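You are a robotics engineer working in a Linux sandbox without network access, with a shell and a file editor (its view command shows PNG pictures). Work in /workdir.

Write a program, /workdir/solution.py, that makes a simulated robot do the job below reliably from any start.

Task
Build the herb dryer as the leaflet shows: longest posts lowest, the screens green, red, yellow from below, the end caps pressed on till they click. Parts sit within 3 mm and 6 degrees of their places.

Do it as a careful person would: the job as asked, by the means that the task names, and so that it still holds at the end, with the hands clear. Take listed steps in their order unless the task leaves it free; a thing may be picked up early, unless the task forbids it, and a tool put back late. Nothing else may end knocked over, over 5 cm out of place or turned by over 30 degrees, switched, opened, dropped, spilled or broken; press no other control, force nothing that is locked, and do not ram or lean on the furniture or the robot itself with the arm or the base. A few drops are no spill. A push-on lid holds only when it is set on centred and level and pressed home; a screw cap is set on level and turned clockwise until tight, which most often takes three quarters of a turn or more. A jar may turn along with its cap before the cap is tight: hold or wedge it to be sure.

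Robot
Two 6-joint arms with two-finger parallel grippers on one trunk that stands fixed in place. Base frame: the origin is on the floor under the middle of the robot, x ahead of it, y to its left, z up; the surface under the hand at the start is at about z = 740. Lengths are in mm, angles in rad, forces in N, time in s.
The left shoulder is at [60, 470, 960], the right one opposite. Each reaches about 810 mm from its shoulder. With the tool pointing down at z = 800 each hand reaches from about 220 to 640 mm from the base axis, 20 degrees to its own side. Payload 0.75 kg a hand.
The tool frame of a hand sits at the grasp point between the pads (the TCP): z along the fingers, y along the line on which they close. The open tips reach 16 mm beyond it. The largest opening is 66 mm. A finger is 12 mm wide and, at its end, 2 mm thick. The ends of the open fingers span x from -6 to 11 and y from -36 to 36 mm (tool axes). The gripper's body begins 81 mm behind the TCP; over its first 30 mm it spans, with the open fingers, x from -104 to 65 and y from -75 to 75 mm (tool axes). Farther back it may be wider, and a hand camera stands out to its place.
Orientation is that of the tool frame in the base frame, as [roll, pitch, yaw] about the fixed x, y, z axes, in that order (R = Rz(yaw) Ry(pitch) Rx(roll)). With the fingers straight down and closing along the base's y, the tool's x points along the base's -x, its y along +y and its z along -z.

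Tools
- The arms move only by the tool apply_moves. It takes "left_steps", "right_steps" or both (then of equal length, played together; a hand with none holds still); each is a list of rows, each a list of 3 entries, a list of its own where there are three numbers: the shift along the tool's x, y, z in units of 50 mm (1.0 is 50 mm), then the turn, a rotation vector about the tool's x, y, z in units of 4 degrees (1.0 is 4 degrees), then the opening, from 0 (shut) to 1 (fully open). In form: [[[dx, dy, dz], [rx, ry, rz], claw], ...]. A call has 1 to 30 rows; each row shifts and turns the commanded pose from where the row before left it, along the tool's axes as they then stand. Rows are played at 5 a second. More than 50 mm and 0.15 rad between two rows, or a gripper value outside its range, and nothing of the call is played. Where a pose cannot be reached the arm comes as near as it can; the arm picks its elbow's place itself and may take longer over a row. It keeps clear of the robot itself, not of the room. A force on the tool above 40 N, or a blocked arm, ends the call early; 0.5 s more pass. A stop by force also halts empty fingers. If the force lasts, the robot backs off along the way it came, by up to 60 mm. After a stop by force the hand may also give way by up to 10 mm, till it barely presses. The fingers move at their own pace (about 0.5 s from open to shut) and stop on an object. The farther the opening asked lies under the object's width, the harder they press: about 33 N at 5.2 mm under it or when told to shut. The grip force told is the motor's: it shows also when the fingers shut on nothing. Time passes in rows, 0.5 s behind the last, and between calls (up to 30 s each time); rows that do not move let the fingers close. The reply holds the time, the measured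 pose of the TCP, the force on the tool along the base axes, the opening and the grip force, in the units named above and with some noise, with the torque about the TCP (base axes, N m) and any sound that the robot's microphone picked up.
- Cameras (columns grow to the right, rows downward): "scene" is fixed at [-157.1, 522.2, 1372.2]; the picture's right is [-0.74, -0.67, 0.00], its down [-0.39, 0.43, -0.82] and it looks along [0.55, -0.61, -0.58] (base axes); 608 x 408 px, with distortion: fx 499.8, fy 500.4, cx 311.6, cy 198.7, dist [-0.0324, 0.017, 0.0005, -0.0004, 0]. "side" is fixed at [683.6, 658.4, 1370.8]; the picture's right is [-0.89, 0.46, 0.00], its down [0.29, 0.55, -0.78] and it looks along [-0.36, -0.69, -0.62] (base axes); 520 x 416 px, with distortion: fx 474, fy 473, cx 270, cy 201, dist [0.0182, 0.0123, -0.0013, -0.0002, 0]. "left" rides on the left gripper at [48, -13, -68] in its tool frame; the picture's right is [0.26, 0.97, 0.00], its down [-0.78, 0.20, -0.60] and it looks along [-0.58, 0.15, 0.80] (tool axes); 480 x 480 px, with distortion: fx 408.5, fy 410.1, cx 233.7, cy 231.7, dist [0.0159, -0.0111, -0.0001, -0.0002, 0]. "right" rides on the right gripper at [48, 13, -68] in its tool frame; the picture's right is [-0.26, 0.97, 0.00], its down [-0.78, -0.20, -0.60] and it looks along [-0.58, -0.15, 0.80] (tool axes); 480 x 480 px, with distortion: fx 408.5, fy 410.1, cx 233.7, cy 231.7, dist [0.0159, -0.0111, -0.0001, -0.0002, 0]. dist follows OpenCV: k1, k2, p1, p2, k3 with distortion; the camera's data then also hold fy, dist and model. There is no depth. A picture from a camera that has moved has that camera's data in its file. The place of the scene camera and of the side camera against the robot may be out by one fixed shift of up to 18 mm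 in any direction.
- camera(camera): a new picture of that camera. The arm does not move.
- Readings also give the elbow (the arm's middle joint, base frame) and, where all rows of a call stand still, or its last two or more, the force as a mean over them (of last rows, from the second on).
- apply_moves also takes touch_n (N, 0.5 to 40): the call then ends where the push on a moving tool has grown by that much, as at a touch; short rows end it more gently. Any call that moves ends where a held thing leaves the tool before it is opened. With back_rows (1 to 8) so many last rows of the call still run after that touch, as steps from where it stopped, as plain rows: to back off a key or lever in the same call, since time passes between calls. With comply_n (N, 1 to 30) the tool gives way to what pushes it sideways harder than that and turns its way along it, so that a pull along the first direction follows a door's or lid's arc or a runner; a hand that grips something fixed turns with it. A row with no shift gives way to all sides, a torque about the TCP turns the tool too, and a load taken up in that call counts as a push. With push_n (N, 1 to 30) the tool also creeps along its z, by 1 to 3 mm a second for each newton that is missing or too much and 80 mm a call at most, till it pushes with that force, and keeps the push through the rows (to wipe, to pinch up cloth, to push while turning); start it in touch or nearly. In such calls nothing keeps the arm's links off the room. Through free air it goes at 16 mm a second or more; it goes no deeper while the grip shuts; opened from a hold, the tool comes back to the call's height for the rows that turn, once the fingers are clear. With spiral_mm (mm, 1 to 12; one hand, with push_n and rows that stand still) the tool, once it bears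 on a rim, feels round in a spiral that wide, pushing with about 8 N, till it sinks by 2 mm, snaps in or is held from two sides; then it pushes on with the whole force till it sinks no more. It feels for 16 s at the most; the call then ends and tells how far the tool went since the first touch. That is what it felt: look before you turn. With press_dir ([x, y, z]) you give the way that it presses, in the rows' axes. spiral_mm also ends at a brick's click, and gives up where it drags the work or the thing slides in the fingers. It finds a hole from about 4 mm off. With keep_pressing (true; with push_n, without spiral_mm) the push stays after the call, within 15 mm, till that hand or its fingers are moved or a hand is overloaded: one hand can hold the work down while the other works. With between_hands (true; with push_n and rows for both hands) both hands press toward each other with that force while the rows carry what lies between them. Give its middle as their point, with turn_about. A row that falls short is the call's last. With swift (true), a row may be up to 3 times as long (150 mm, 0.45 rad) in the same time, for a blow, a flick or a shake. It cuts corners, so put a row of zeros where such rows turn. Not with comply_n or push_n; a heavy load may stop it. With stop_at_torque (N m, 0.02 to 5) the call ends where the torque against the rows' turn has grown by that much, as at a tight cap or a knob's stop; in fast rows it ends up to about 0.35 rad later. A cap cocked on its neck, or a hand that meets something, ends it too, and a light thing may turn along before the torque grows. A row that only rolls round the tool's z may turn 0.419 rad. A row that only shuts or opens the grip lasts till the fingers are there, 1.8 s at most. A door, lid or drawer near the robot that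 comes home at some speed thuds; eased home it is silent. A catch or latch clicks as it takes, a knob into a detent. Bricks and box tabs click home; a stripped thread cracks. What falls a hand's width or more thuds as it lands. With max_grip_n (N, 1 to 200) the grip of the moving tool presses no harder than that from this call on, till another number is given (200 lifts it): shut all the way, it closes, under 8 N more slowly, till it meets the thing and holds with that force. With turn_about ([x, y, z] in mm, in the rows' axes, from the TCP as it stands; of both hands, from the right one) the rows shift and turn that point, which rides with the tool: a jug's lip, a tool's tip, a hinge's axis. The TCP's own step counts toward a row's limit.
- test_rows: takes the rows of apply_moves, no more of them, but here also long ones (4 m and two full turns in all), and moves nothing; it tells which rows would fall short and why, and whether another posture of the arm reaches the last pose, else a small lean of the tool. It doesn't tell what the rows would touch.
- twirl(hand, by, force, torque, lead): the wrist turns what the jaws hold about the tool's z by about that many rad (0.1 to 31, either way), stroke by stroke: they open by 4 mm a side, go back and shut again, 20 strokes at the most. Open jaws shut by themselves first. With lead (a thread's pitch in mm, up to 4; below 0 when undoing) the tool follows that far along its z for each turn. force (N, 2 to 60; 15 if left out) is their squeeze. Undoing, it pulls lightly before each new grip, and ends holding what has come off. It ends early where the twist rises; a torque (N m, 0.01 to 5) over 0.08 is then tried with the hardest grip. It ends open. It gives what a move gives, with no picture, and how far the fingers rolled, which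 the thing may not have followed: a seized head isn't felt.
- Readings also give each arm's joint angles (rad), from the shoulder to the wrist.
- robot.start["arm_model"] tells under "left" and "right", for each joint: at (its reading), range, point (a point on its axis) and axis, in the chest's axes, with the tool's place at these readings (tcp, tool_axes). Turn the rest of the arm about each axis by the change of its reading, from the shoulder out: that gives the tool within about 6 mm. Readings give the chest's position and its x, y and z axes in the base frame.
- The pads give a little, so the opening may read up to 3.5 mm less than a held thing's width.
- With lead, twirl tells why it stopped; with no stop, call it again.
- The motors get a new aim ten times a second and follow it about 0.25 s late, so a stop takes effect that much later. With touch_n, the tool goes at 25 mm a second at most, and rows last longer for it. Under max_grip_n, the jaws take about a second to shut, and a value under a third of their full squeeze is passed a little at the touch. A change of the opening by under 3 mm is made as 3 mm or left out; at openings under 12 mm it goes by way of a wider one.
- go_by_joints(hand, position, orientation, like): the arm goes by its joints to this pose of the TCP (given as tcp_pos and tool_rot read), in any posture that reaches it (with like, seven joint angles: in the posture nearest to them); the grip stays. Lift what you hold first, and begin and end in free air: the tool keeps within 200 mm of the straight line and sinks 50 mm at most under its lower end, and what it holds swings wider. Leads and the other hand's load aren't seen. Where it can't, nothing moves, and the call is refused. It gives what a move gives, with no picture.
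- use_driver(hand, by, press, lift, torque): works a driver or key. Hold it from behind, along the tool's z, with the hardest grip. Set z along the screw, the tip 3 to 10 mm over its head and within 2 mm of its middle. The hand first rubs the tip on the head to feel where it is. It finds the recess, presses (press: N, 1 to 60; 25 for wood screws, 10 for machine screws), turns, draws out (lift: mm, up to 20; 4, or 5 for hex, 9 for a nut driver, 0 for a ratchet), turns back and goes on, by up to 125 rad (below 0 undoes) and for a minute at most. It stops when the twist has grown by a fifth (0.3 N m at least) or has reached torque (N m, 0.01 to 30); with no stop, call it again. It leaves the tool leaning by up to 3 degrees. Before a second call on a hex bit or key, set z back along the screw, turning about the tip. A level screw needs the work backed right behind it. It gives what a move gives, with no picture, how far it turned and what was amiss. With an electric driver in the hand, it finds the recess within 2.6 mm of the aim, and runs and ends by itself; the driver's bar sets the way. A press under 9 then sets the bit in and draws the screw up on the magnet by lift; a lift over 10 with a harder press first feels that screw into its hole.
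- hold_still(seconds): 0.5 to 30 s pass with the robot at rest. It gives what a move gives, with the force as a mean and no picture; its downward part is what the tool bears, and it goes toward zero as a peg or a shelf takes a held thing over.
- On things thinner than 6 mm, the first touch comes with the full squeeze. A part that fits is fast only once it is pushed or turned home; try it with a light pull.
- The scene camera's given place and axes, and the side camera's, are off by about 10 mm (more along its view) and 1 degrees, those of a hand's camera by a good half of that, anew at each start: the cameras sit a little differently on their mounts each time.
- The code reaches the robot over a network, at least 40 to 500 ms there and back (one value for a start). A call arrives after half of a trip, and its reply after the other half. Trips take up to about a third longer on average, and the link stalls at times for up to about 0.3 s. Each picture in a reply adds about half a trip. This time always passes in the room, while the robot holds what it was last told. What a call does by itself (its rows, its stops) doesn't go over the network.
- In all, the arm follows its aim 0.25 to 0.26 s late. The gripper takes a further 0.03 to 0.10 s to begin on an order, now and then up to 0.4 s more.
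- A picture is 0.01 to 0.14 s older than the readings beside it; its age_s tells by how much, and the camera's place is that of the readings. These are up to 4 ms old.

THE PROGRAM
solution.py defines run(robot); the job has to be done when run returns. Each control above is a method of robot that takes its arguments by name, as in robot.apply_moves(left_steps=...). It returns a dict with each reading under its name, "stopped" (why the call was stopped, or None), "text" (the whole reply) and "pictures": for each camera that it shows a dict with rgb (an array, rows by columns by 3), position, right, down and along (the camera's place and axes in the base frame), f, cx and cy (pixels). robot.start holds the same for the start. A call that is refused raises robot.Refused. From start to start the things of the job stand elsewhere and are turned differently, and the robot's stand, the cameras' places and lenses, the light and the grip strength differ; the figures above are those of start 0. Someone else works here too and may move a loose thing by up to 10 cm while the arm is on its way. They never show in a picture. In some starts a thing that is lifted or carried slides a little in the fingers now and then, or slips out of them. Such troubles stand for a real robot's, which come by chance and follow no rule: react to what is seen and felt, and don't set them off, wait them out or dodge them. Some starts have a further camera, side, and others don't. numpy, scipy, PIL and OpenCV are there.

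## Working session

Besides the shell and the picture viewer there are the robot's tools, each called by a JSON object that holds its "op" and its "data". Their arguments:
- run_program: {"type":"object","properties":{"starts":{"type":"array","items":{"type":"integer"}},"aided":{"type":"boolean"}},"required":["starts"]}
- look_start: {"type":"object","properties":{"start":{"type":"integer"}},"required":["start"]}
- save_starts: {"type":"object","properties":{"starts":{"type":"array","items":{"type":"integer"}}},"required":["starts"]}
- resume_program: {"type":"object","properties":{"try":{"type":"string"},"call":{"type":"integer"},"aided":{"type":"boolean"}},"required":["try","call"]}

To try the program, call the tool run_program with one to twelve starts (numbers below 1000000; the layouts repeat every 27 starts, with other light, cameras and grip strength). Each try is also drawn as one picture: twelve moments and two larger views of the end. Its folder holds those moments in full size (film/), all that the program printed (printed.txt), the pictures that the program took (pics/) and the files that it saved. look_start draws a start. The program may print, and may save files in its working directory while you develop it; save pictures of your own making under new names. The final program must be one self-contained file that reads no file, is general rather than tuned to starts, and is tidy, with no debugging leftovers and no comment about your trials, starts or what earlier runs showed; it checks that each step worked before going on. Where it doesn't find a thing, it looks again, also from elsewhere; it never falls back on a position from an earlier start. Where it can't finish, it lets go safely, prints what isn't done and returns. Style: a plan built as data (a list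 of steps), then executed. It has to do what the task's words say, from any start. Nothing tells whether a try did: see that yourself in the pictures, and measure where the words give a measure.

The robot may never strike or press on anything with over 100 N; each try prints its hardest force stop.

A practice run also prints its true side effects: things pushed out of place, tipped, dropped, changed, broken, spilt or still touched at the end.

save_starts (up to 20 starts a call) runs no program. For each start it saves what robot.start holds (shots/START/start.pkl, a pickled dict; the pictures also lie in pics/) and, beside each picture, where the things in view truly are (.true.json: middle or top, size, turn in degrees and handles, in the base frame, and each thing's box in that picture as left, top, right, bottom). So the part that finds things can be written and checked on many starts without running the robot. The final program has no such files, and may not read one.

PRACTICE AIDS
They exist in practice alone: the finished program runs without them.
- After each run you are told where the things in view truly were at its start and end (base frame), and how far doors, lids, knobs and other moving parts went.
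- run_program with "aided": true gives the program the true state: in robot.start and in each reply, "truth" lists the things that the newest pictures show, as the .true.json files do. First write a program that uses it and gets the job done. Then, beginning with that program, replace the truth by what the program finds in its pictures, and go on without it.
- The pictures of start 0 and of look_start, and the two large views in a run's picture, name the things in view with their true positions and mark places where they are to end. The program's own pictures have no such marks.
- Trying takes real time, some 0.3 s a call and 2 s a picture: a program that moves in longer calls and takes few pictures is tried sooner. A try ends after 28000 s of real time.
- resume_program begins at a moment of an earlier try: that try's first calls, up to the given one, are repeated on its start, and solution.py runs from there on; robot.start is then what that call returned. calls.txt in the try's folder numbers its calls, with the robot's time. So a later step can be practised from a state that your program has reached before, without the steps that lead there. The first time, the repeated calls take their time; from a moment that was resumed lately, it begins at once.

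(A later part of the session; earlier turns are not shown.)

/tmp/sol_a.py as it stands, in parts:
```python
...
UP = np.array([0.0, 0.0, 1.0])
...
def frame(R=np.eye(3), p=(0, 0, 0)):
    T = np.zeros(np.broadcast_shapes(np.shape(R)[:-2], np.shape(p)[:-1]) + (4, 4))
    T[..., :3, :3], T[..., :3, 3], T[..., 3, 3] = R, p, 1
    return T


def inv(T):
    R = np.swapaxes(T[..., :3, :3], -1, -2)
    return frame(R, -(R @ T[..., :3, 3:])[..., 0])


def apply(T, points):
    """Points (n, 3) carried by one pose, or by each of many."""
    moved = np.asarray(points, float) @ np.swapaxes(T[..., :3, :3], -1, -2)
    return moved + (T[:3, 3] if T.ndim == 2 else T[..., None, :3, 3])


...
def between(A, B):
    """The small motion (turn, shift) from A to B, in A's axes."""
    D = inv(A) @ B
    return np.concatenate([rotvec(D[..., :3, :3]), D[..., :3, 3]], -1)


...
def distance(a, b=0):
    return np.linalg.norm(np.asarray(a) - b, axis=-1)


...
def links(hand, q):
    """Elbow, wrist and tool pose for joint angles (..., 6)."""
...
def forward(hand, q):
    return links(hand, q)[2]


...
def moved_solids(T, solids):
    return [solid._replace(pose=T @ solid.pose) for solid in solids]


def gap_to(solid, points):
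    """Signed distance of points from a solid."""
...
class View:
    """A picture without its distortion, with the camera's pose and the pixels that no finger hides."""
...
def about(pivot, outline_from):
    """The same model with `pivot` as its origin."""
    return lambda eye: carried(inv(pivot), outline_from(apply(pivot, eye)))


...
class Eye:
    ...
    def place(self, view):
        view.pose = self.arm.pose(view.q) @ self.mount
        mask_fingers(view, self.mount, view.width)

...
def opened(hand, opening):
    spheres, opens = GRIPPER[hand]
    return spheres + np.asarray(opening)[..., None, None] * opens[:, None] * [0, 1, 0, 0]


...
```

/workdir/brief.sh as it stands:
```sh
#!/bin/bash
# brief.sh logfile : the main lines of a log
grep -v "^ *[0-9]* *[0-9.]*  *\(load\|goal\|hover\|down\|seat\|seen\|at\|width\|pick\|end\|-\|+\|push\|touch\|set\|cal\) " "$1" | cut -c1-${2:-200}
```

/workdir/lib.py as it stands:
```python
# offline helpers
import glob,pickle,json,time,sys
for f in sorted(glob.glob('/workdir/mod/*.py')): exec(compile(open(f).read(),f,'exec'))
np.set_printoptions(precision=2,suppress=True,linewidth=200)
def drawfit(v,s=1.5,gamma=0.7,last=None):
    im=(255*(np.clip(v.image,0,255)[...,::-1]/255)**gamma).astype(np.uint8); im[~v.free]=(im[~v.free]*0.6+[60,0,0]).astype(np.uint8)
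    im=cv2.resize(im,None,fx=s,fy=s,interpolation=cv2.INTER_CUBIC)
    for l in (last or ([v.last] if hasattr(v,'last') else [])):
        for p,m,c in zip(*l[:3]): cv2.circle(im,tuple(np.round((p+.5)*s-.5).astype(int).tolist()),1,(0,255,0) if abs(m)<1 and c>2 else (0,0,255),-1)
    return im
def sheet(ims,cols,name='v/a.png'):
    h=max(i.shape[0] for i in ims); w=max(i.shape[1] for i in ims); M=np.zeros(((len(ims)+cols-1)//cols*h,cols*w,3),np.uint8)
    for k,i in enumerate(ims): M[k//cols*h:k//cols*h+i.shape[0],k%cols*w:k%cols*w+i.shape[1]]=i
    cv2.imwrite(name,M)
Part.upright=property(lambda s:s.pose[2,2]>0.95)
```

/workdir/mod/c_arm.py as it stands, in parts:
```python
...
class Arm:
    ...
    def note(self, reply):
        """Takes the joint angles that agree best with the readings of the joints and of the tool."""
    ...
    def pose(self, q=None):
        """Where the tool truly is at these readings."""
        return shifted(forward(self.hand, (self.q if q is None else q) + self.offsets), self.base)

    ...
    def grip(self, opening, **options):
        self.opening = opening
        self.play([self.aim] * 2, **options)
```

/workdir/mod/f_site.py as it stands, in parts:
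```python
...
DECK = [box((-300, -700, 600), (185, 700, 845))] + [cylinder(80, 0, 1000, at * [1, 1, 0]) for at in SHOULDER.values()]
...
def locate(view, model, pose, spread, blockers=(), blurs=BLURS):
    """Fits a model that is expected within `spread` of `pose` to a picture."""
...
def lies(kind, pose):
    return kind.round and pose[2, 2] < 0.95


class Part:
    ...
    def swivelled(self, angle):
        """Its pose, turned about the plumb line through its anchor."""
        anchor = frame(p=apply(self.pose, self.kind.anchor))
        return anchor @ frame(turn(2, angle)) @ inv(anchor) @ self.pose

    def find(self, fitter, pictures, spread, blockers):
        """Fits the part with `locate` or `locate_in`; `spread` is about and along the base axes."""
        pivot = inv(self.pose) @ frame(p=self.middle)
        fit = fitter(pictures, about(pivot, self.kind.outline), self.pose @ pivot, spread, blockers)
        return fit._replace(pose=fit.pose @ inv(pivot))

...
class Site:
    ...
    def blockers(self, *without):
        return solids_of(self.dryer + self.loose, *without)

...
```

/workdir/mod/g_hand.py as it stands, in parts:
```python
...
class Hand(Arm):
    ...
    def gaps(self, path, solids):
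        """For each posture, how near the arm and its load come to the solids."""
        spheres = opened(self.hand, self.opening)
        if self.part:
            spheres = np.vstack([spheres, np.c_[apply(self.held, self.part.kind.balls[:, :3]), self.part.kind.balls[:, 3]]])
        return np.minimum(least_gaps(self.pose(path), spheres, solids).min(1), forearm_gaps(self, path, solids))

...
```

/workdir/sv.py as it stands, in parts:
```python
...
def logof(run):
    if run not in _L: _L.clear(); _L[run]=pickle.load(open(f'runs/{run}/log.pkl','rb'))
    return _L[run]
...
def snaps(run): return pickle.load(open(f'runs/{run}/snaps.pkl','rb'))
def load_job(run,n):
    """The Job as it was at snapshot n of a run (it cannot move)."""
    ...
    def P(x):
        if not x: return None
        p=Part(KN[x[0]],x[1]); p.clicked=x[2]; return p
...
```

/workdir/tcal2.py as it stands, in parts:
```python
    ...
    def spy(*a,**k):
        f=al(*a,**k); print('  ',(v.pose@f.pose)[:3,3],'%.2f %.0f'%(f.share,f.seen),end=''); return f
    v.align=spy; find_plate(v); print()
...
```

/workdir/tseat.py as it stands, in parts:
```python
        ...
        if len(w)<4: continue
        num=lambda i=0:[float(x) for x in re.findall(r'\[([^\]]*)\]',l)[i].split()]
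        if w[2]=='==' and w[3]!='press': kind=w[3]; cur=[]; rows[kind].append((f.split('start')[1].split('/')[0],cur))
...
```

```bash
cd /workdir && ./brief.sh runs/018_start38/log.txt 150 | grep -v "== long\|== medium" | head -60; grep -n -B6 -A3 TROUBLE runs/018_start38/log.txt | cut -c1-220
```

```text
   7   11.5 plate left (480, 0) 453.78 -91.24 [ 0.   0.  -0.6]
 102  220.9 views 0 12
 102  220.9 mat 0.95 [ -0.    0.    0.  -25.5  -0.4 -20.7]
 102  220.9 dryer 0.91 [-0.   0.  -0.  -0.3  0.1 -0. ]
 102  220.9 guess medium post [642.3 107.5 750. ] [1. 0. 0.]
 110  269.4 views 1 2
 110  269.4 guess medium post [637.2 191.6 750. ] [1. 0. 0.]
 117  286.1 views 2 2
 234  524.2 == green screen left cost 9.85 [356.7 215.5 769.5] up [0. 0. 1.] to [453.8 -91.2 828. ] [0. 0. 1.] tilt 30 [-51.    1.   22.9] 30 [-0.5  0
 351  750.9 relay 49.49
 405  856.2 == red screen right cost 8.14 [ 501.3 -398.1  768.5] up [-0. -0.  1.] to [453.8 -91.2 888. ] [0. 0. 1.] tilt 0 [-51.    3.5  20.5] 30 [ 0.
 440  919.2 == short post right cost 6.22 [289.   61.4 784.2] up [ 0. -0.  1.] to [500.5 -21.7 906. ] [0. 0. 1.] tilt 30 [ 0.   0.  28.9] 38.00 [ 1.1 
 470  986.8 == short post right cost 5.76 [ 281.5 -172.   783.9] up [0. 0. 1.] to [ 499.  -161.7  906. ] [0. 0. 1.] tilt 10 [ 2.4  0.  28.5] 38.00 [ 0
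 499 1045.3 == short post right cost 6.18 [ 297.2 -276.3  783.9] up [0. 0. 1.] to [408.5 -20.8 906. ] [0. 0. 1.] tilt 10 [ 2.4  0.  28.5] 38.00 [ 0.7 
 529 1102.6 relay 25.86
 529 1102.6 == short post left cost 25.86 [643.  106.1 749.3] up [ 1. -0.  0.] to [302.2  -7.3 761.5] [0.5 0.9 0. ] tilt 120 [-9.1  0.   7.7] 38.00 [-
 535 1123.4 TROUBLE the short post is not where it was seen
 577 1208.3 views 3 12
 590 1237.0 views 4 3
 590 1237.0 dryer 0.89 [0.  0.  0.  0.3 0.1 0.3]
 590 1237.0 relay 25.08
 590 1237.0 == short post left cost 25.08 [644.8 105.8 749.1] up [ 1. -0.  0.] to [359.7 119.8 761.3] [-0.7 -0.7  0. ] tilt 120 [-9.1  0.   7.7] 38.00
 613 1303.4 == short post left cost 9.93 [338.8  94.6 761.3] up [-0.7 -0.7  0. ] to [ 407.1 -160.8  906. ] [0. 0. 1.] tilt 50 [-5.4  0.  26.1] 38.00 [
 644 1358.6 == yellow screen left cost 9.52 [506.8 213.9 769.4] up [ 0. -0.  1.] to [453.8 -91.2 934. ] [0. 0. 1.] tilt 40 [-51.    2.5  22.5] 30 [-0.
 675 1413.6 == muslin cover right cost 6.21 [ 350.9 -396.8  773.1] up [-0.  0.  1.] to [453.8 -91.2 952. ] [0. 0. 1.] tilt 10 [ 2.1  0.  29.8] 30 [ 0.
 707 1473.1 == end cap left cost 9.78 [348.1  -8.5 760.7] up [-0. -0.  1.] to [500.5 -21.7 961. ] [0. 0. 1.] tilt 30 [-2.   0.  21.9] 38.90 [-0.9  0.7
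 739 1533.8 == press right 9.07 tilt 36 [ 0.8  0.6  1.   0.1  0.9 -0.1]
 751 1557.0 !! apply_moves None ['heard: snap']
 753 1560.6 == end cap right cost 7.81 [324.5 -64.8 760.3] up [0. 0. 1.] to [ 499.  -161.7  961. ] [0. 0. 1.] tilt 20 [-0.1  0.  22.1] 38.90 [ 1.   0.
 784 1616.7 == press right 6.99 tilt 12 [ 0.6  0.6  0.9  0.   1.5 -0.1]
 797 1636.2 !! apply_moves None ['heard: snap']
 799 1639.7 == end cap right cost 8.02 [ 323.9 -117.   760.5] up [-0.  0.  1.] to [408.5 -20.8 961. ] [0. 0. 1.] tilt 20 [-0.1  0.  22.1] 38.90 [ 0.9 
 827 1689.8 == press right 7.60 tilt 18 [ 0.9  0.6  0.9 -0.   1.4  0.1]
 839 1708.2 !! apply_moves None ['heard: snap']
 841 1711.9 == end cap right cost 7.56 [ 323.6 -182.   760.4] up [-0.  0.  1.] to [ 407.1 -160.8  961. ] [0. 0. 1.] tilt 10 [ 1.7  0.  22. ] 38.90 [ 0
 871 1762.0 == press right 6.07 tilt 6 [ 0.7  0.4  1.3 -0.   1.4  0. ]
 884 1781.6 !! apply_moves None ['heard: snap']
 899 1815.9 views 5 3
 899 1815.9 dryer 0.84 [-0.   0.   0.   0.8 -1.   0. ]
312- 525 1095.2 goal 0.97 52.61 [-0.2 -0.8  0.5] [ 0.1  0.  -0.1]
313- 525 1095.2   seen [-0.  -0.2 -0.  -0.8 -1.1  2. ]
314- 529 1102.6   end 0.82 93.01 [ 0.   0.3  0.   0.1 -0.9  0.1]
315- 529 1102.6 relay 25.86
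316- 529 1102.6 == short post left cost 25.86 [643.  106.1 749.3] up [ 1. -0.  0.] to [302.2  -7.3 761.5] [0.5 0.9 0. ] tilt 120 [-9.1  0.   7.7] 38.00 [-0.6  1.2  0.7  0.4  0.9  2.3] [-1.2  1.2  0.6  0.3  1.7  0.8]
317- 535 1123.4 pick 0.46 110.69 [ 0.4 -0.2  0.8]
318: 535 1123.4 TROUBLE the short post is not where it was seen
319- 577 1208.3 views 3 12
320- 590 1237.0 views 4 3
321- 590 1237.0 dryer 0.89 [0.  0.  0.  0.3 0.1 0.3]
```

```bash
cd /workdir && cat see.py | head -30; cat sv.py | head -60
```

```text
# see.py RUN cols scale idx...   (idx = log index printed in log.txt; suffix r = raw)
from lib import *
run=sys.argv[1]; d=run if run.startswith('/') else f'runs/{run}'
L=pickle.load(open(d+'/log.pkl','rb')); F=pickle.load(open(d+'/fits.pkl','rb')); ims=[]; s=float(sys.argv[3])
for a in sys.argv[4:]:
    i=int(a.rstrip('r')); j=max(k for k in range(i) if L[k][0]=='camera'); v=View(list(L[j][2]['pictures'].values())[0])
    im=drawfit(v,s,0.75,last=[] if a.endswith('r') else F.get(j+1,[])[-6:]); cv2.putText(im,str(j+1),(3,14),0,.5,(0,255,255),1); ims.append(im)
sheet(ims,int(sys.argv[2]))
from lib import *
import lib
NM={'long post':LONG,'medium post':MEDIUM,'short post':SHORT,'green drying screen':GREEN,'red drying screen':RED,'yellow drying screen':YELLOW,'muslin cover':COVER,'end cap':CAP}
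_L={}
def logof(run):
    if run not in _L: _L.clear(); _L[run]=pickle.load(open(f'runs/{run}/log.pkl','rb'))
    return _L[run]
def survey(run,n=0):
    L=logof(run); S,plate,truth,cal=pickle.load(open(f'runs/{run}/survey.pkl','rb')); V=[]
    for i,pose,free,grey in S[n]:
        h,p=list(L[i-1][2]['pictures'].items())[0]; v=View(p); v.pose,v.free,v.grey,v.hand,v.index=pose,free,grey,h,i; V.append(v)
    return V,plate,truth
def crops(V,p,r=45,n=6,size=150,part=None):
    out=[]
    for v in sorted(V,key=lambda v:distance(v.pose[:3,3],p)):
        px=v.project(np.array([p],float))
        if v.shows(px)[0] and len(out)<n:
            w=r*v.focal[0]/distance(v.pose[:3,3],p); s=size/(2*w); M=np.array([[s,0,size/2-s*px[0,0]],[0,s,size/2-s*px[0,1]]])
            im=cv2.warpAffine((255*(np.clip(v.image,0,255)[...,::-1]/255)**0.8).astype(np.uint8),M,(size,size),flags=cv2.INTER_CUBIC)
            if part is not None:
                T=inv(v.pose)@part.pose
                for u in v.pixels(apply(T,part.kind.outline(inv(T)[:3,3]).points)): cv2.circle(im,tuple(np.round(M@[*u,1]).astype(int).tolist()),0,(0,255,0),-1)
            out.append(im)
    return out+[np.zeros((size,size,3),np.uint8)]*(n-len(out))
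KN={k.name:k for k in KINDS+(PLATE,)}
def snaps(run): return pickle.load(open(f'runs/{run}/snaps.pkl','rb'))
def load_job(run,n):
    """The Job as it was at snapshot n of a run (it cannot move)."""
    S=snaps(run)[n]
    class R:
        class Refused(Exception): pass
        start=pickle.load(open('shots/0/start.pkl','rb'))
    job=Job(R(),make_plan()); s=job.site
    def P(x):
        if not x: return None
        p=Part(KN[x[0]],x[1]); p.clicked=x[2]; return p
    s.mat=None if S['mat'] is None else Part(MAT_SLAB,S['mat']); s.dryer=[P(x) for x in S['dryer']]; s.loose=[P(x) for x in S['loose']]
    s.racks,s.room,s.keep_out,s.unsure=S['racks'],None if S['room'] is None else S['room'].astype(np.float32),[Solid(*x) for x in S['keep_out']],S['unsure']
    for h,d in zip(job.hands,S['hands']):
        d=dict(d); h.eye.mount=d.pop('mount'); h.eye.greys=d.pop('greys'); h.part=P(d.pop('part')); g=d.pop('grasp'); h.grasp=g and Grasps(*g); h.__dict__.update(d)
    job.finished={x for x in job.steps if x.kind is None}
    return job
```

```bash
cd /workdir && OMP_NUM_THREADS=1 python see.py 018_start38 2 1.2 535 535r && cp v/a.png v/b.png && OMP_NUM_THREADS=1 python see.py 018_start47 3 0.9 551 558 563 && cat > t42.py <<'E'
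from sv import *
run='018_start47'; S=snaps(run); n=[i for i,s in enumerate(S) if s['why'].startswith('after')][0]
job=load_job(run,n); h=job.hands[1]
print(S[n]['why'],h.q,h.aim,h.base,h.offsets)
for name,q in (('read',h.q),):
    T=forward(h.hand,q); B=opened(h.hand,38.); P=apply(T,B[:,:3])
    for s in DECK:
        g=gap_to(s,P)-B[:,3]; i=g.argmin(); print(name,'gripper',g[i].round(1),B[i],P[i])
    e,w,_=links(h.hand,q); print('elbow',e,'wrist',w,'tcp',T[:3,3],'\n',T[:3,:3])
    print(h.gaps(q[None],moved_solids(frame(p=np.mean([x.base for x in job.hands],axis=0)),DECK)))
E
OMP_NUM_THREADS=1 python t42.py; ls t3[5-9].py; head -30 t38.py
```

```text
after NoWay('the right arm fell short') [ 0.75  0.56  2.51 -0.56 -0.99  0.01] [ 0.75  0.56  2.51 -0.56 -0.99  0.01] [16.81 -5.97  0.69] [ 0.01 -0.    0.01  0.08 -0.01 -0.  ]
read gripper -5.2 [  9.  64. -85.  14.] [ 193.84 -204.23  816.26]
read gripper 549.1 [-1. 21. 16.  0.] [ 260.55 -126.29  775.96]
read gripper 108.3 [   0.    0. -200.   43.] [ 229.02 -312.04  883.66]
elbow [ 213.08 -326.81 1182.73] wrist [ 229.08 -311.83  883.53] tcp [ 276.9 -145.5  783.8] 
 [[-0.1  -0.97  0.24]
 [-0.49  0.26  0.83]
 [-0.87 -0.03 -0.5 ]]
[12.89]
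t35.py
t36.py
t37.py
t38.py
t39.py
from tplan import *
job=setup(20); s=job.site; step=job.steps[4]; ch=job.chooser(step)
part=[p for p in s.loose if p.kind is SHORT and p.pose[0,3]>600 and p.pose[1,3]>0][0]; print(part.pose[:3,3],part.pose[:3,2])
for name,sol in (('now',None),('later',ch.later_solids(part)),('mat only',s.mat.solids),('nothing',DECK)):
    for hand,g,r in ch.picks(part,sol):
        ok=np.flatnonzero(np.isfinite(r.cost)); print(name,hand.hand,len(ok))
        for i in ok[np.argsort((r.cost+g.cost)[ok])][:3]: print('    ',round(r.cost[i],1),g.cost[i],np.degrees(np.arccos(-g.pose[i][2,2])).round(),g.pose[i][:3,3],r.q[i])
```

View /workdir/v/b.png

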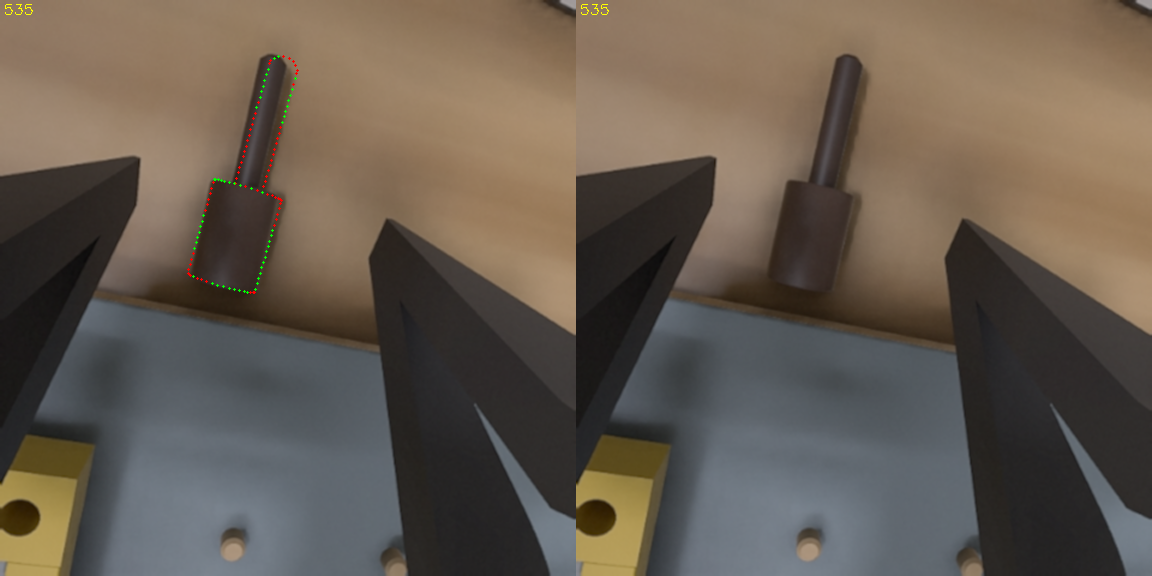

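View /workdir/v/a.png

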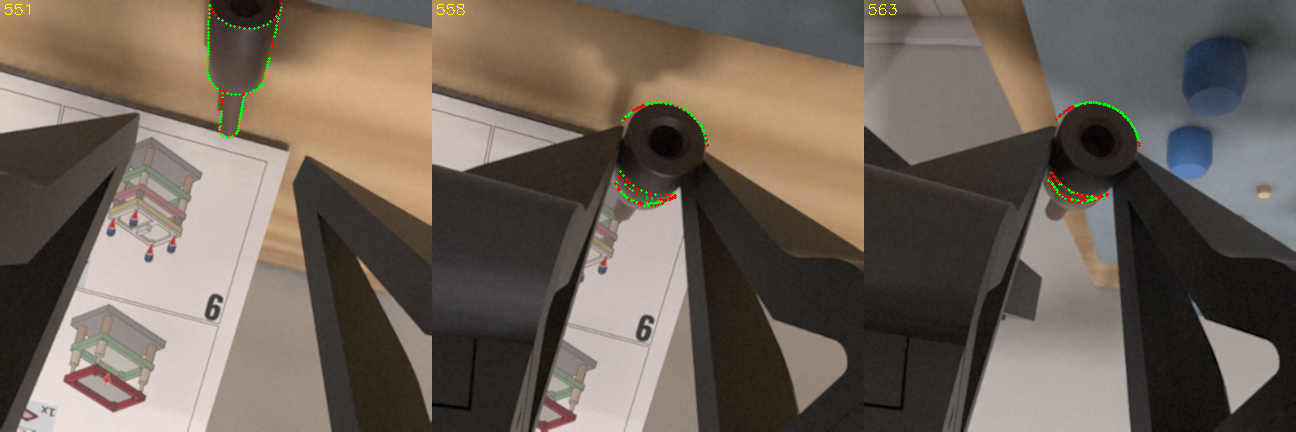

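```bash
cd /workdir && cat mod/d_vision.py | sed -n 1,150p; sed -n 1,60p mod/d_xcalib.py
```

```text
# ---------------------------------------------------------------- pictures

Fit = namedtuple("Fit", "pose share seen information")
GAMMA = 2.2
SCATTER = np.vstack([np.zeros(6), np.random.default_rng(0).normal(size=(1000, 6))])


class View:
    """A picture without its distortion, with the camera's pose and the pixels that no finger hides."""

    def __init__(self, picture):
        self.focal = np.array([picture["f"], picture.get("fy", picture["f"])])
        self.centre = np.array([picture["cx"], picture["cy"]])
        self.size = np.array(picture["rgb"].shape[1::-1])
        K = np.array([[self.focal[0], 0, self.centre[0]], [0, self.focal[1], self.centre[1]], [0, 0, 1]])
        lens = np.array(picture.get("dist", np.zeros(5)), float)
        grid = cv2.initUndistortRectifyMap(K, lens, None, K, tuple(self.size.tolist()), cv2.CV_32FC1)
        light = cv2.remap((picture["rgb"].astype(np.float32) / 255) ** GAMMA, *grid, cv2.INTER_CUBIC,
                          borderMode=cv2.BORDER_REPLICATE)
        self.light = np.maximum(cv2.GaussianBlur(light, (0, 0), 0.7), 0)
        self.image = 255 * self.light ** (1 / GAMMA)
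        u, _, vt = np.linalg.svd(np.c_[picture["right"], picture["down"], picture["along"]])
        self.pose = frame(u @ vt, picture["position"])
        self.free = np.ones(light.shape[:2], bool)
        self.fields = {}

    def pixels(self, points):
        """Where points in the camera's axes show."""
        return points[..., :2] / np.maximum(points[..., 2:], 1) * self.focal + self.centre

    def at(self, layer, pixels):
        index = np.clip(np.round(pixels), 0, self.size - 1).astype(int)
        return layer[index[..., 1], index[..., 0]]

    def project(self, points):
        """Where points in the base frame show."""
        return self.pixels(apply(inv(self.pose), points))

    def shows(self, pixels):
        return ((pixels > 3) & (pixels < self.size - 4)).all(-1) & self.at(self.free, pixels)

    def sample(self, pixels):
        flat = pixels.astype(np.float32).reshape(len(pixels), -1, 2)
        found = cv2.remap(self.light, flat, None, cv2.INTER_LINEAR, borderMode=cv2.BORDER_REPLICATE)
        return found.reshape(pixels.shape[:-1] + (3,))

    def field(self, blur):
        """Edge strength (0 to 1) with twice the edge's direction as its phase, spread over `blur` pixels."""
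        if not self.fields:
            smooth = cv2.GaussianBlur(self.image, (0, 0), 0.8)
            gx, gy = (cv2.Sobel(smooth, cv2.CV_32F, dx, 1 - dx) / 8 for dx in (1, 0))
            square = ((gy - 1j * gx) ** 2).sum(2)
            strength = np.sqrt(np.abs(square))
            grain = np.percentile(strength[self.free], 30)
            around = cv2.GaussianBlur(np.minimum(strength, 4 + grain), (0, 0), 4)
            sharp = np.maximum(strength - 0.6 * around - grain, 0)
            self.fields[0] = (square / (strength ** 2 + 1e-6) * sharp / (sharp + 1.5) * self.free).astype(np.complex64)
        if blur not in self.fields:
            pairs = self.fields[0][..., None].view(np.float32)
            self.fields[blur] = cv2.GaussianBlur(pairs, (0, 0), blur).view(np.complex64)[..., 0] * np.hypot(1, blur / 2, dtype=np.float32)
        return self.fields[blur]

    def edges(self, pixels, normals, reach):
        """Offset along each normal to the likeliest edge, and that edge's contrast."""
        steps = np.arange(-reach - 2, reach + 2.01, 0.5)
        across = pixels[:, None] + steps[:, None] * normals[:, None]
        along = normals[:, None, ::-1] * [-1, 1]
        profile = sum(self.sample(across + k * along) for k in (-1, 0, 1)) / 3
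        slope, steps = distance(profile[:, 3:], profile[:, :-3]) / 1.5, (steps[3:] + steps[:-3]) / 2
        peaks = (slope[:, 1:-1] >= slope[:, :-2]) & (slope[:, 1:-1] > slope[:, 2:])
        level = (profile[:, 4:-1] + profile[:, 1:-4]).mean(2) / 2 + 0.004
        contrast = peaks * slope[:, 1:-1] * 255 / GAMMA * level ** (1 / GAMMA - 1)
        merit = np.sqrt(contrast) * np.exp(-0.5 * (steps[1:-1] / (0.8 * reach + 0.5)) ** 2)
        rows, best = np.arange(len(pixels)), merit.argmax(1) + 1
        before, peak, after = (slope[rows, best + k] for k in (-1, 0, 1))
        finer = np.clip(0.5 * (before - after) / np.minimum(before - 2 * peak + after, -1e-9), -0.5, 0.5)
        return steps[best] + 0.5 * finer, contrast[rows, best - 1]

    def match(self, T, outline, blur):
        """For many poses in the camera's axes: the outline's summed edge response and its length in view."""
        field, (width, height) = self.field(blur), self.size
        K = np.array([[self.focal[0], 0, self.centre[0]], [0, self.focal[1], self.centre[1]], [0, 0, 1]])
        points = np.c_[outline.points, np.ones(len(outline.points))].T.astype(np.float32)
        tangents = outline.tangents.T.astype(np.float32)
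        sums, lengths, chunk = np.zeros(len(T)), np.zeros(len(T)), 40000 // points.shape[1] + 1
        for i in range(0, len(T), chunk):
            P = (K @ T[i:i + chunk, :3]).astype(np.float32).transpose(1, 0, 2).reshape(-1, 4)
            x, y, z = (P @ points).reshape(3, -1, points.shape[1])
            dx, dy, dz = (P[:, :3] @ tangents).reshape(3, -1, points.shape[1])
            z = np.maximum(z, 1)
            u, v = x / z, y / z
            way = ((dx - u * dz) + 1j * (dy - v * dz)) / np.float32(self.focal[0])
            inside = (u > 2) & (u < width - 3) & (v > 2) & (v < height - 3)
            index = np.where(inside, (v + 0.5).astype(np.int32) * width + (u + 0.5).astype(np.int32), 0)
            length = np.abs(way) * (inside & self.free.take(index))
            response = (field.take(index) * np.conj(way * way)).real / (np.abs(way) ** 2 + 1e-6)
            sums[i:i + chunk], lengths[i:i + chunk] = (response * length).sum(1), length.sum(1)
        return sums, lengths

    def align(self, outline_from, T, spread, reaches, start=None):
        """Fits a model's pose in the camera's axes to the edges; it is expected within `spread` of T."""
        prior, expected, T = np.diag(np.asarray(spread, float) ** -2), T, T if start is None else start
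        for reach in reaches:
            points, tangents = outline_from(inv(T)[:3, 3])
            seen = apply(T, points)
            pixels = self.pixels(seen)
            way = (self.pixels(seen + 0.01 * tangents @ T[:3, :3].T) - pixels) * 100
            keep = self.shows(pixels) & (seen[:, 2] > 25)
            if keep.sum() < 6:
                return Fit(T, 0.0, 0.0, 0 * prior)
            points, seen, pixels, way = points[keep], seen[keep], pixels[keep], way[keep]
            length = distance(way) * seen[:, 2] / self.focal[0]
            normals = unit(way[:, ::-1] * [1, -1])
            offsets, contrast = self.edges(pixels, normals, reach)
            scaled = normals * self.focal / seen[:, 2:]
            gradient = np.c_[scaled, -(scaled * seen[:, :2]).sum(1) / seen[:, 2]] @ T[:3, :3]
            J, strayed = np.c_[np.cross(points, gradient), gradient], between(expected, T)
            trust, misses = 2 * np.minimum(length, 1) * np.minimum(contrast / 5, 1) ** 2, offsets
            for _ in range(5):
                weights = trust / (1 + (misses / (0.2 * reach + 0.1)) ** 2)
                information = J.T @ (weights[:, None] * J)
                change = np.linalg.solve(information + prior, J.T @ (weights * offsets) - prior @ strayed)
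                misses = offsets - J @ change
            T = T @ nudge(change)
        self.last = pixels, misses, contrast, points
        hits = (np.abs(misses) < 1) * np.minimum(contrast / 3, 1)
        return Fit(T, (hits * length).sum() / length.sum(), length.sum(), information)


def merits(sights, changes, blur, enough=None):
    """How well a model matches for each change of its pose; a sight is a view, an outline and a pose in the camera's axes."""
    sums, lengths = sum(np.array(view.match(T @ changes, outline, blur)) for view, outline, T in sights)
    return sums / (lengths + (enough or 0.3 * lengths.max() + 1e-6))


def climb(sights, spread, blurs):
    """Searches in ever tighter clouds for the change of a model's pose that matches the edges best."""
    middle, shape = np.zeros(6), np.eye(6)
    for blur in blurs:
        tries = middle + SCATTER @ shape.T
        elite = tries[np.argsort(0.002 * (tries ** 2).sum(1) - merits(sights, nudge(tries * spread), blur))[:25]]
        middle = elite[0]
        shape = np.linalg.cholesky(0.7 * np.cov(elite.T) + 0.05 * shape @ shape.T)
    return nudge(middle * spread)


def finger_outline(width):
    """The fingers' straight edges, in the tool's axes."""


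# ---------------------------------------------------------------- the hand cameras

Sighting = namedtuple("Sighting", "q pose root")
CALIBRATION_SPREAD = np.array([0.06, 0.008, 0.008, 0.04, 0.04, 0.04, 40, 40, 15, 0.006, 0.006, 0.006, 6, 6, 6])


def grid(*ranges):
    """All combinations of the values from -limit to limit, for each (limit, step)."""
    axes = [np.arange(-int(limit / step), int(limit / step) + 1) * step for limit, step in ranges]
    return np.stack(np.meshgrid(*axes, indexing="ij"), -1).reshape(-1, len(axes))


def about(pivot, outline_from):
    """The same model with `pivot` as its origin."""
    return lambda eye: carried(inv(pivot), outline_from(apply(pivot, eye)))


def best_match(view, T, outline, blur):
    return T[np.argmax(merits([(view, outline, np.eye(4))], T, blur))]


def sighting(q, pose, information, noise):
    loosened = np.linalg.solve(np.eye(6) + information * np.repeat(noise, 3) ** 2, information)
    values, vectors = np.linalg.eigh((loosened + loosened.T) / 2)
    return Sighting(q, pose, np.sqrt(np.maximum(values, 0))[:, None] * vectors.T)


class Eye:
    """A hand camera. From its sightings of the fingers and the plate it calibrates itself and its arm."""

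    def __init__(self, arm):
        self.arm = arm
        self.blank = View(arm.robot.start["pictures"][arm.hand])
        self.told_mount = self.mount = inv(arm.pose()) @ self.blank.pose
        mask_fingers(self.blank, self.mount, FULL_OPENING)
        self.of_fingers, self.of_plate, self.greys = [], [], []
        self.errors = np.zeros(15)

    def look(self):
        arm = self.arm
        arm.order("hold_still", seconds=0.7)
        view = View(arm.robot.camera(camera=arm.hand)["pictures"][arm.hand])
        view.q, view.width, view.grey = arm.q, arm.width, np.median(self.greys or [np.ones(3)], axis=0)
        self.place(view)
        return view

    def place(self, view):
        view.pose = self.arm.pose(view.q) @ self.mount
        mask_fingers(view, self.mount, view.width)

    def would_show(self, camera, points, solids):
        """Which points a picture from this pose of the camera would show."""
        return self.blank.shows(self.blank.pixels(apply(inv(camera), points))) & ~hidden(camera[:3, 3], points, solids)

    def sight_fingers(self, view):
        """Finds the camera's place on the gripper from the edges of the open fingers."""
        view.free, view.fields = np.ones_like(view.free), {}
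        outline = carried(inv(self.mount), finger_outline(view.width))
```

```bash
cd /workdir && cat >> sv.py <<'E'
def view_at(run,i):
    """The job of the snapshot before call i, and the hand and view of the picture that was call i."""
    S=snaps(run); n=max(k for k,s in enumerate(S) if s['call']<i); job=load_job(run,n); L=logof(run)
    name,p=list(L[i-1][2]['pictures'].items())[0]; h=job.hands[name=='right']; h.note(L[i-2][2])
    v=View(p); v.q,v.width,v.grey=h.q,h.width,np.median(h.eye.greys,axis=0); h.eye.place(v); return job,h,v
E
cat > t43.py <<'E'
from sv import *
import re,lib
lib.LOG_=lambda *a:None
for d in sorted(glob.glob('runs/01[68]*')):
    run=d[5:]; prev=None
    for line in open(d+'/log.txt'):
        w=line.split()
        if len(w)>3 and w[2]=='==' and w[3]!='press':
            prev=np.array(re.findall(r'\[([^\]]*)\]',line)[0].split(),float)
        if len(w)>3 and w[2]=='==' and w[3]=='press': prev=None
        if len(w)>3 and w[2]=='pick' and prev is not None and float(w[3])<0.78:
            job,h,v=view_at(run,int(w[0])); part=min(job.site.loose,key=lambda p:distance(p.middle,prev)); out=[]
            for s in (1,0.4,2):
                f=part.find(locate,v,np.array([0.012,0.012,0.04,3,3,0.7])*s,job.site.blockers(part)); out.append('%.2f %s'%(f.share,(f.pose[:3,3]-part.pose[:3,3]).round(1)))
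            print(run,w[0],part.kind.name,'lying' if lies(part.kind,part.pose) else '',w[3],w[4],' | '.join(out),flush=True)
E
OMP_NUM_THREADS=1 python t43.py
```

```text
016_start33 382 medium post lying 0.32 124.44 0.32 [-8.9 -4.3  0.2] | 0.36 [-1.   0.1 -0. ] | 0.45 [-5.2 10.2  9.5]
016_start33 527 short post  0.74 58.67 0.74 [ 0.2 -0.7 -0.2] | 0.60 [ 0.3 -0.4 -0.1] | 0.76 [ 0.1 -0.8 -0.8]
016_start38 560 medium post  0.77 93.78 0.77 [-0.9  1.   0.1] | 0.79 [-0.5  1.1  0.1] | 0.81 [-1.4  1.  -0.2]
016_start38 649 medium post lying 0.72 110.32 0.72 [0.6 1.1 1.1] | 0.61 [1.7 1.2 0.3] | 0.88 [-11.9   1.6   0.2]
016_start38 673 medium post lying 0.66 99.07 0.66 [ 1.1 -0.2  0.5] | 0.60 [ 1.5 -0.3  0. ] | 0.73 [14.6  1.8  0.1]
016_start41 369 medium post lying 0.75 114.08 0.75 [ 0.4 -0.   0.2] | 0.75 [ 0.4 -0.1  0.1] | 0.77 [0.7 0.2 0.6]
016_start41 523 short post  0.75 101.22 0.75 [-0.3 -0.6 -0.2] | 0.76 [-0.4 -0.5  0. ] | 0.78 [-0.3 -0.6 -0.5]
016_start41 552 short post lying 0.75 111.59 0.75 [ 0.2  0.  -0.4] | 0.77 [ 0.2 -0.  -0.1] | 0.83 [ 0.1  0.4 -3.4]
016_start44 359 short post  0.00 0.00 0.00 [0. 0. 0.] | 0.00 [0. 0. 0.] | 0.00 [0. 0. 0.]
016_start51 609 muslin cover  0.74 155.97 0.74 [ 0.1  1.5 -0.1] | 0.86 [-0.1  0.9  0.3] | 0.84 [-0.1  0.9  0.3]
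018_start38 535 short post lying 0.46 110.69 0.46 [ 0.4 -0.2  0.8] | 0.75 [ 0.6 -0.9 -0.1] | 0.62 [ 0.3 -2.7  2. ]
018_start47 434 short post  0.72 104.65 0.72 [-0.  -1.2 -1.3] | 0.63 [-0.2 -0.1 -0.3] | 0.80 [-0.1 -0.9 -1.6]
```

```bash
cd /workdir && cat > t44.py <<'E'
from sv import *
import lib
lib.LOG_=lambda *a:print(*a)
run='018_start47'; L=logof(run)
for i in (551,558,563,576):
    print(i,[(t['centre'],t['tilt'],t['yaw']) for t in L[i-1][2].get('truth',[]) if t['name']=='short post' and t['centre'][2]<900])
job,h,v=view_at(run,551); part=min(job.site.loose,key=lambda p:distance(p.middle,[640,64,750]))
part.pose=part.find(locate,v,np.array([0.012,0.012,0.04,3,3,0.7]),job.site.blockers(part)).pose
h.note(L[554][2]); grip=h.pose(); print(L[554][0],grip[:3,3], part.pose[:3,2])
job,h,v=view_at(run,558); ims=[]
along, across = part.pose[:3, 2], grip[:3, 1]; skew=np.arctan(along @ across / (np.cross(along, UP) @ across)); print(skew)
for f in (0,0.5,1):
  for s in (0.5,1,3):
    h.part=part; h.held=inv(grip)@part.swivelled(skew*f); h.pinched=np.array([3.5,0,8.]); 
    pivot = frame(p=h.pinched); model = about(inv(h.held) @ pivot, part.kind.outline)
    fit=locate(v, model, h.pose() @ pivot, np.array([0.03, 0.08, 0.03, 2.5, 0.7, 2.5])*s, (), (6, 4, 4, 2.5, 2.5, 1.5, 1.5))
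    c=between(h.pose() @ pivot, fit.pose); P=fit.pose @ inv(pivot) @ h.held
    print(f,s,'%.2f %.0f'%(fit.share,fit.seen),np.degrees(c[:3]),c[3:],P[:3,2]); ims.append(drawfit(v,1.5)[100:450,200:550])
sheet(ims,3)
E
OMP_NUM_THREADS=1 python t44.py
```

```text
551 [([643.0, 46.0, 750.0], 90, 92.0)]
558 [([641.0, 43.0, 781.0], 91, 79.0)]
563 [([287.0, -165.0, 805.0], 91, -22.0)]
576 [([282.0, -173.0, 762.0], 90, -25.0)]
hold_still [620.66  63.64 758.39] [1.   0.06 0.01]
-0.2019647356711228
0 0.5 0.53 71 [1.22 9.62 1.52] [ 0.37  0.56 -2.25] [ 0.99  0.02 -0.17]
0 1 0.60 56 [ 1.81 15.08  1.56] [-5.35 -0.49  2.96] [ 0.97  0.01 -0.26]
0 3 0.65 57 [ 4.72 17.64  5.47] [ 3.15 -1.64 -7.2 ] [ 0.95 -0.08 -0.29]
0.5 0.5 0.65 75 [1.18 7.71 1.61] [-0.86  0.33  0.84] [ 0.99 -0.08 -0.14]
0.5 1 0.63 57 [ 1.12 16.88  0.66] [ 3.1  -1.54 -7.13] [ 0.95 -0.07 -0.29]
0.5 3 0.65 57 [ 1.37 16.91  0.94] [ 3.17 -1.66 -7.29] [ 0.95 -0.08 -0.29]
1 0.5 0.85 87 [ 0.47 -1.23  0.81] [-2.42  0.42  3.16] [ 0.99 -0.15  0.02]
1 1 0.85 88 [ 0.5  -1.29  0.86] [-2.49  0.46  3.3 ] [ 0.99 -0.15  0.02]
1 3 0.63 56 [-2.28 16.69 -3.78] [ 3.46 -1.72 -8.  ] [ 0.95 -0.08 -0.3 ]
```

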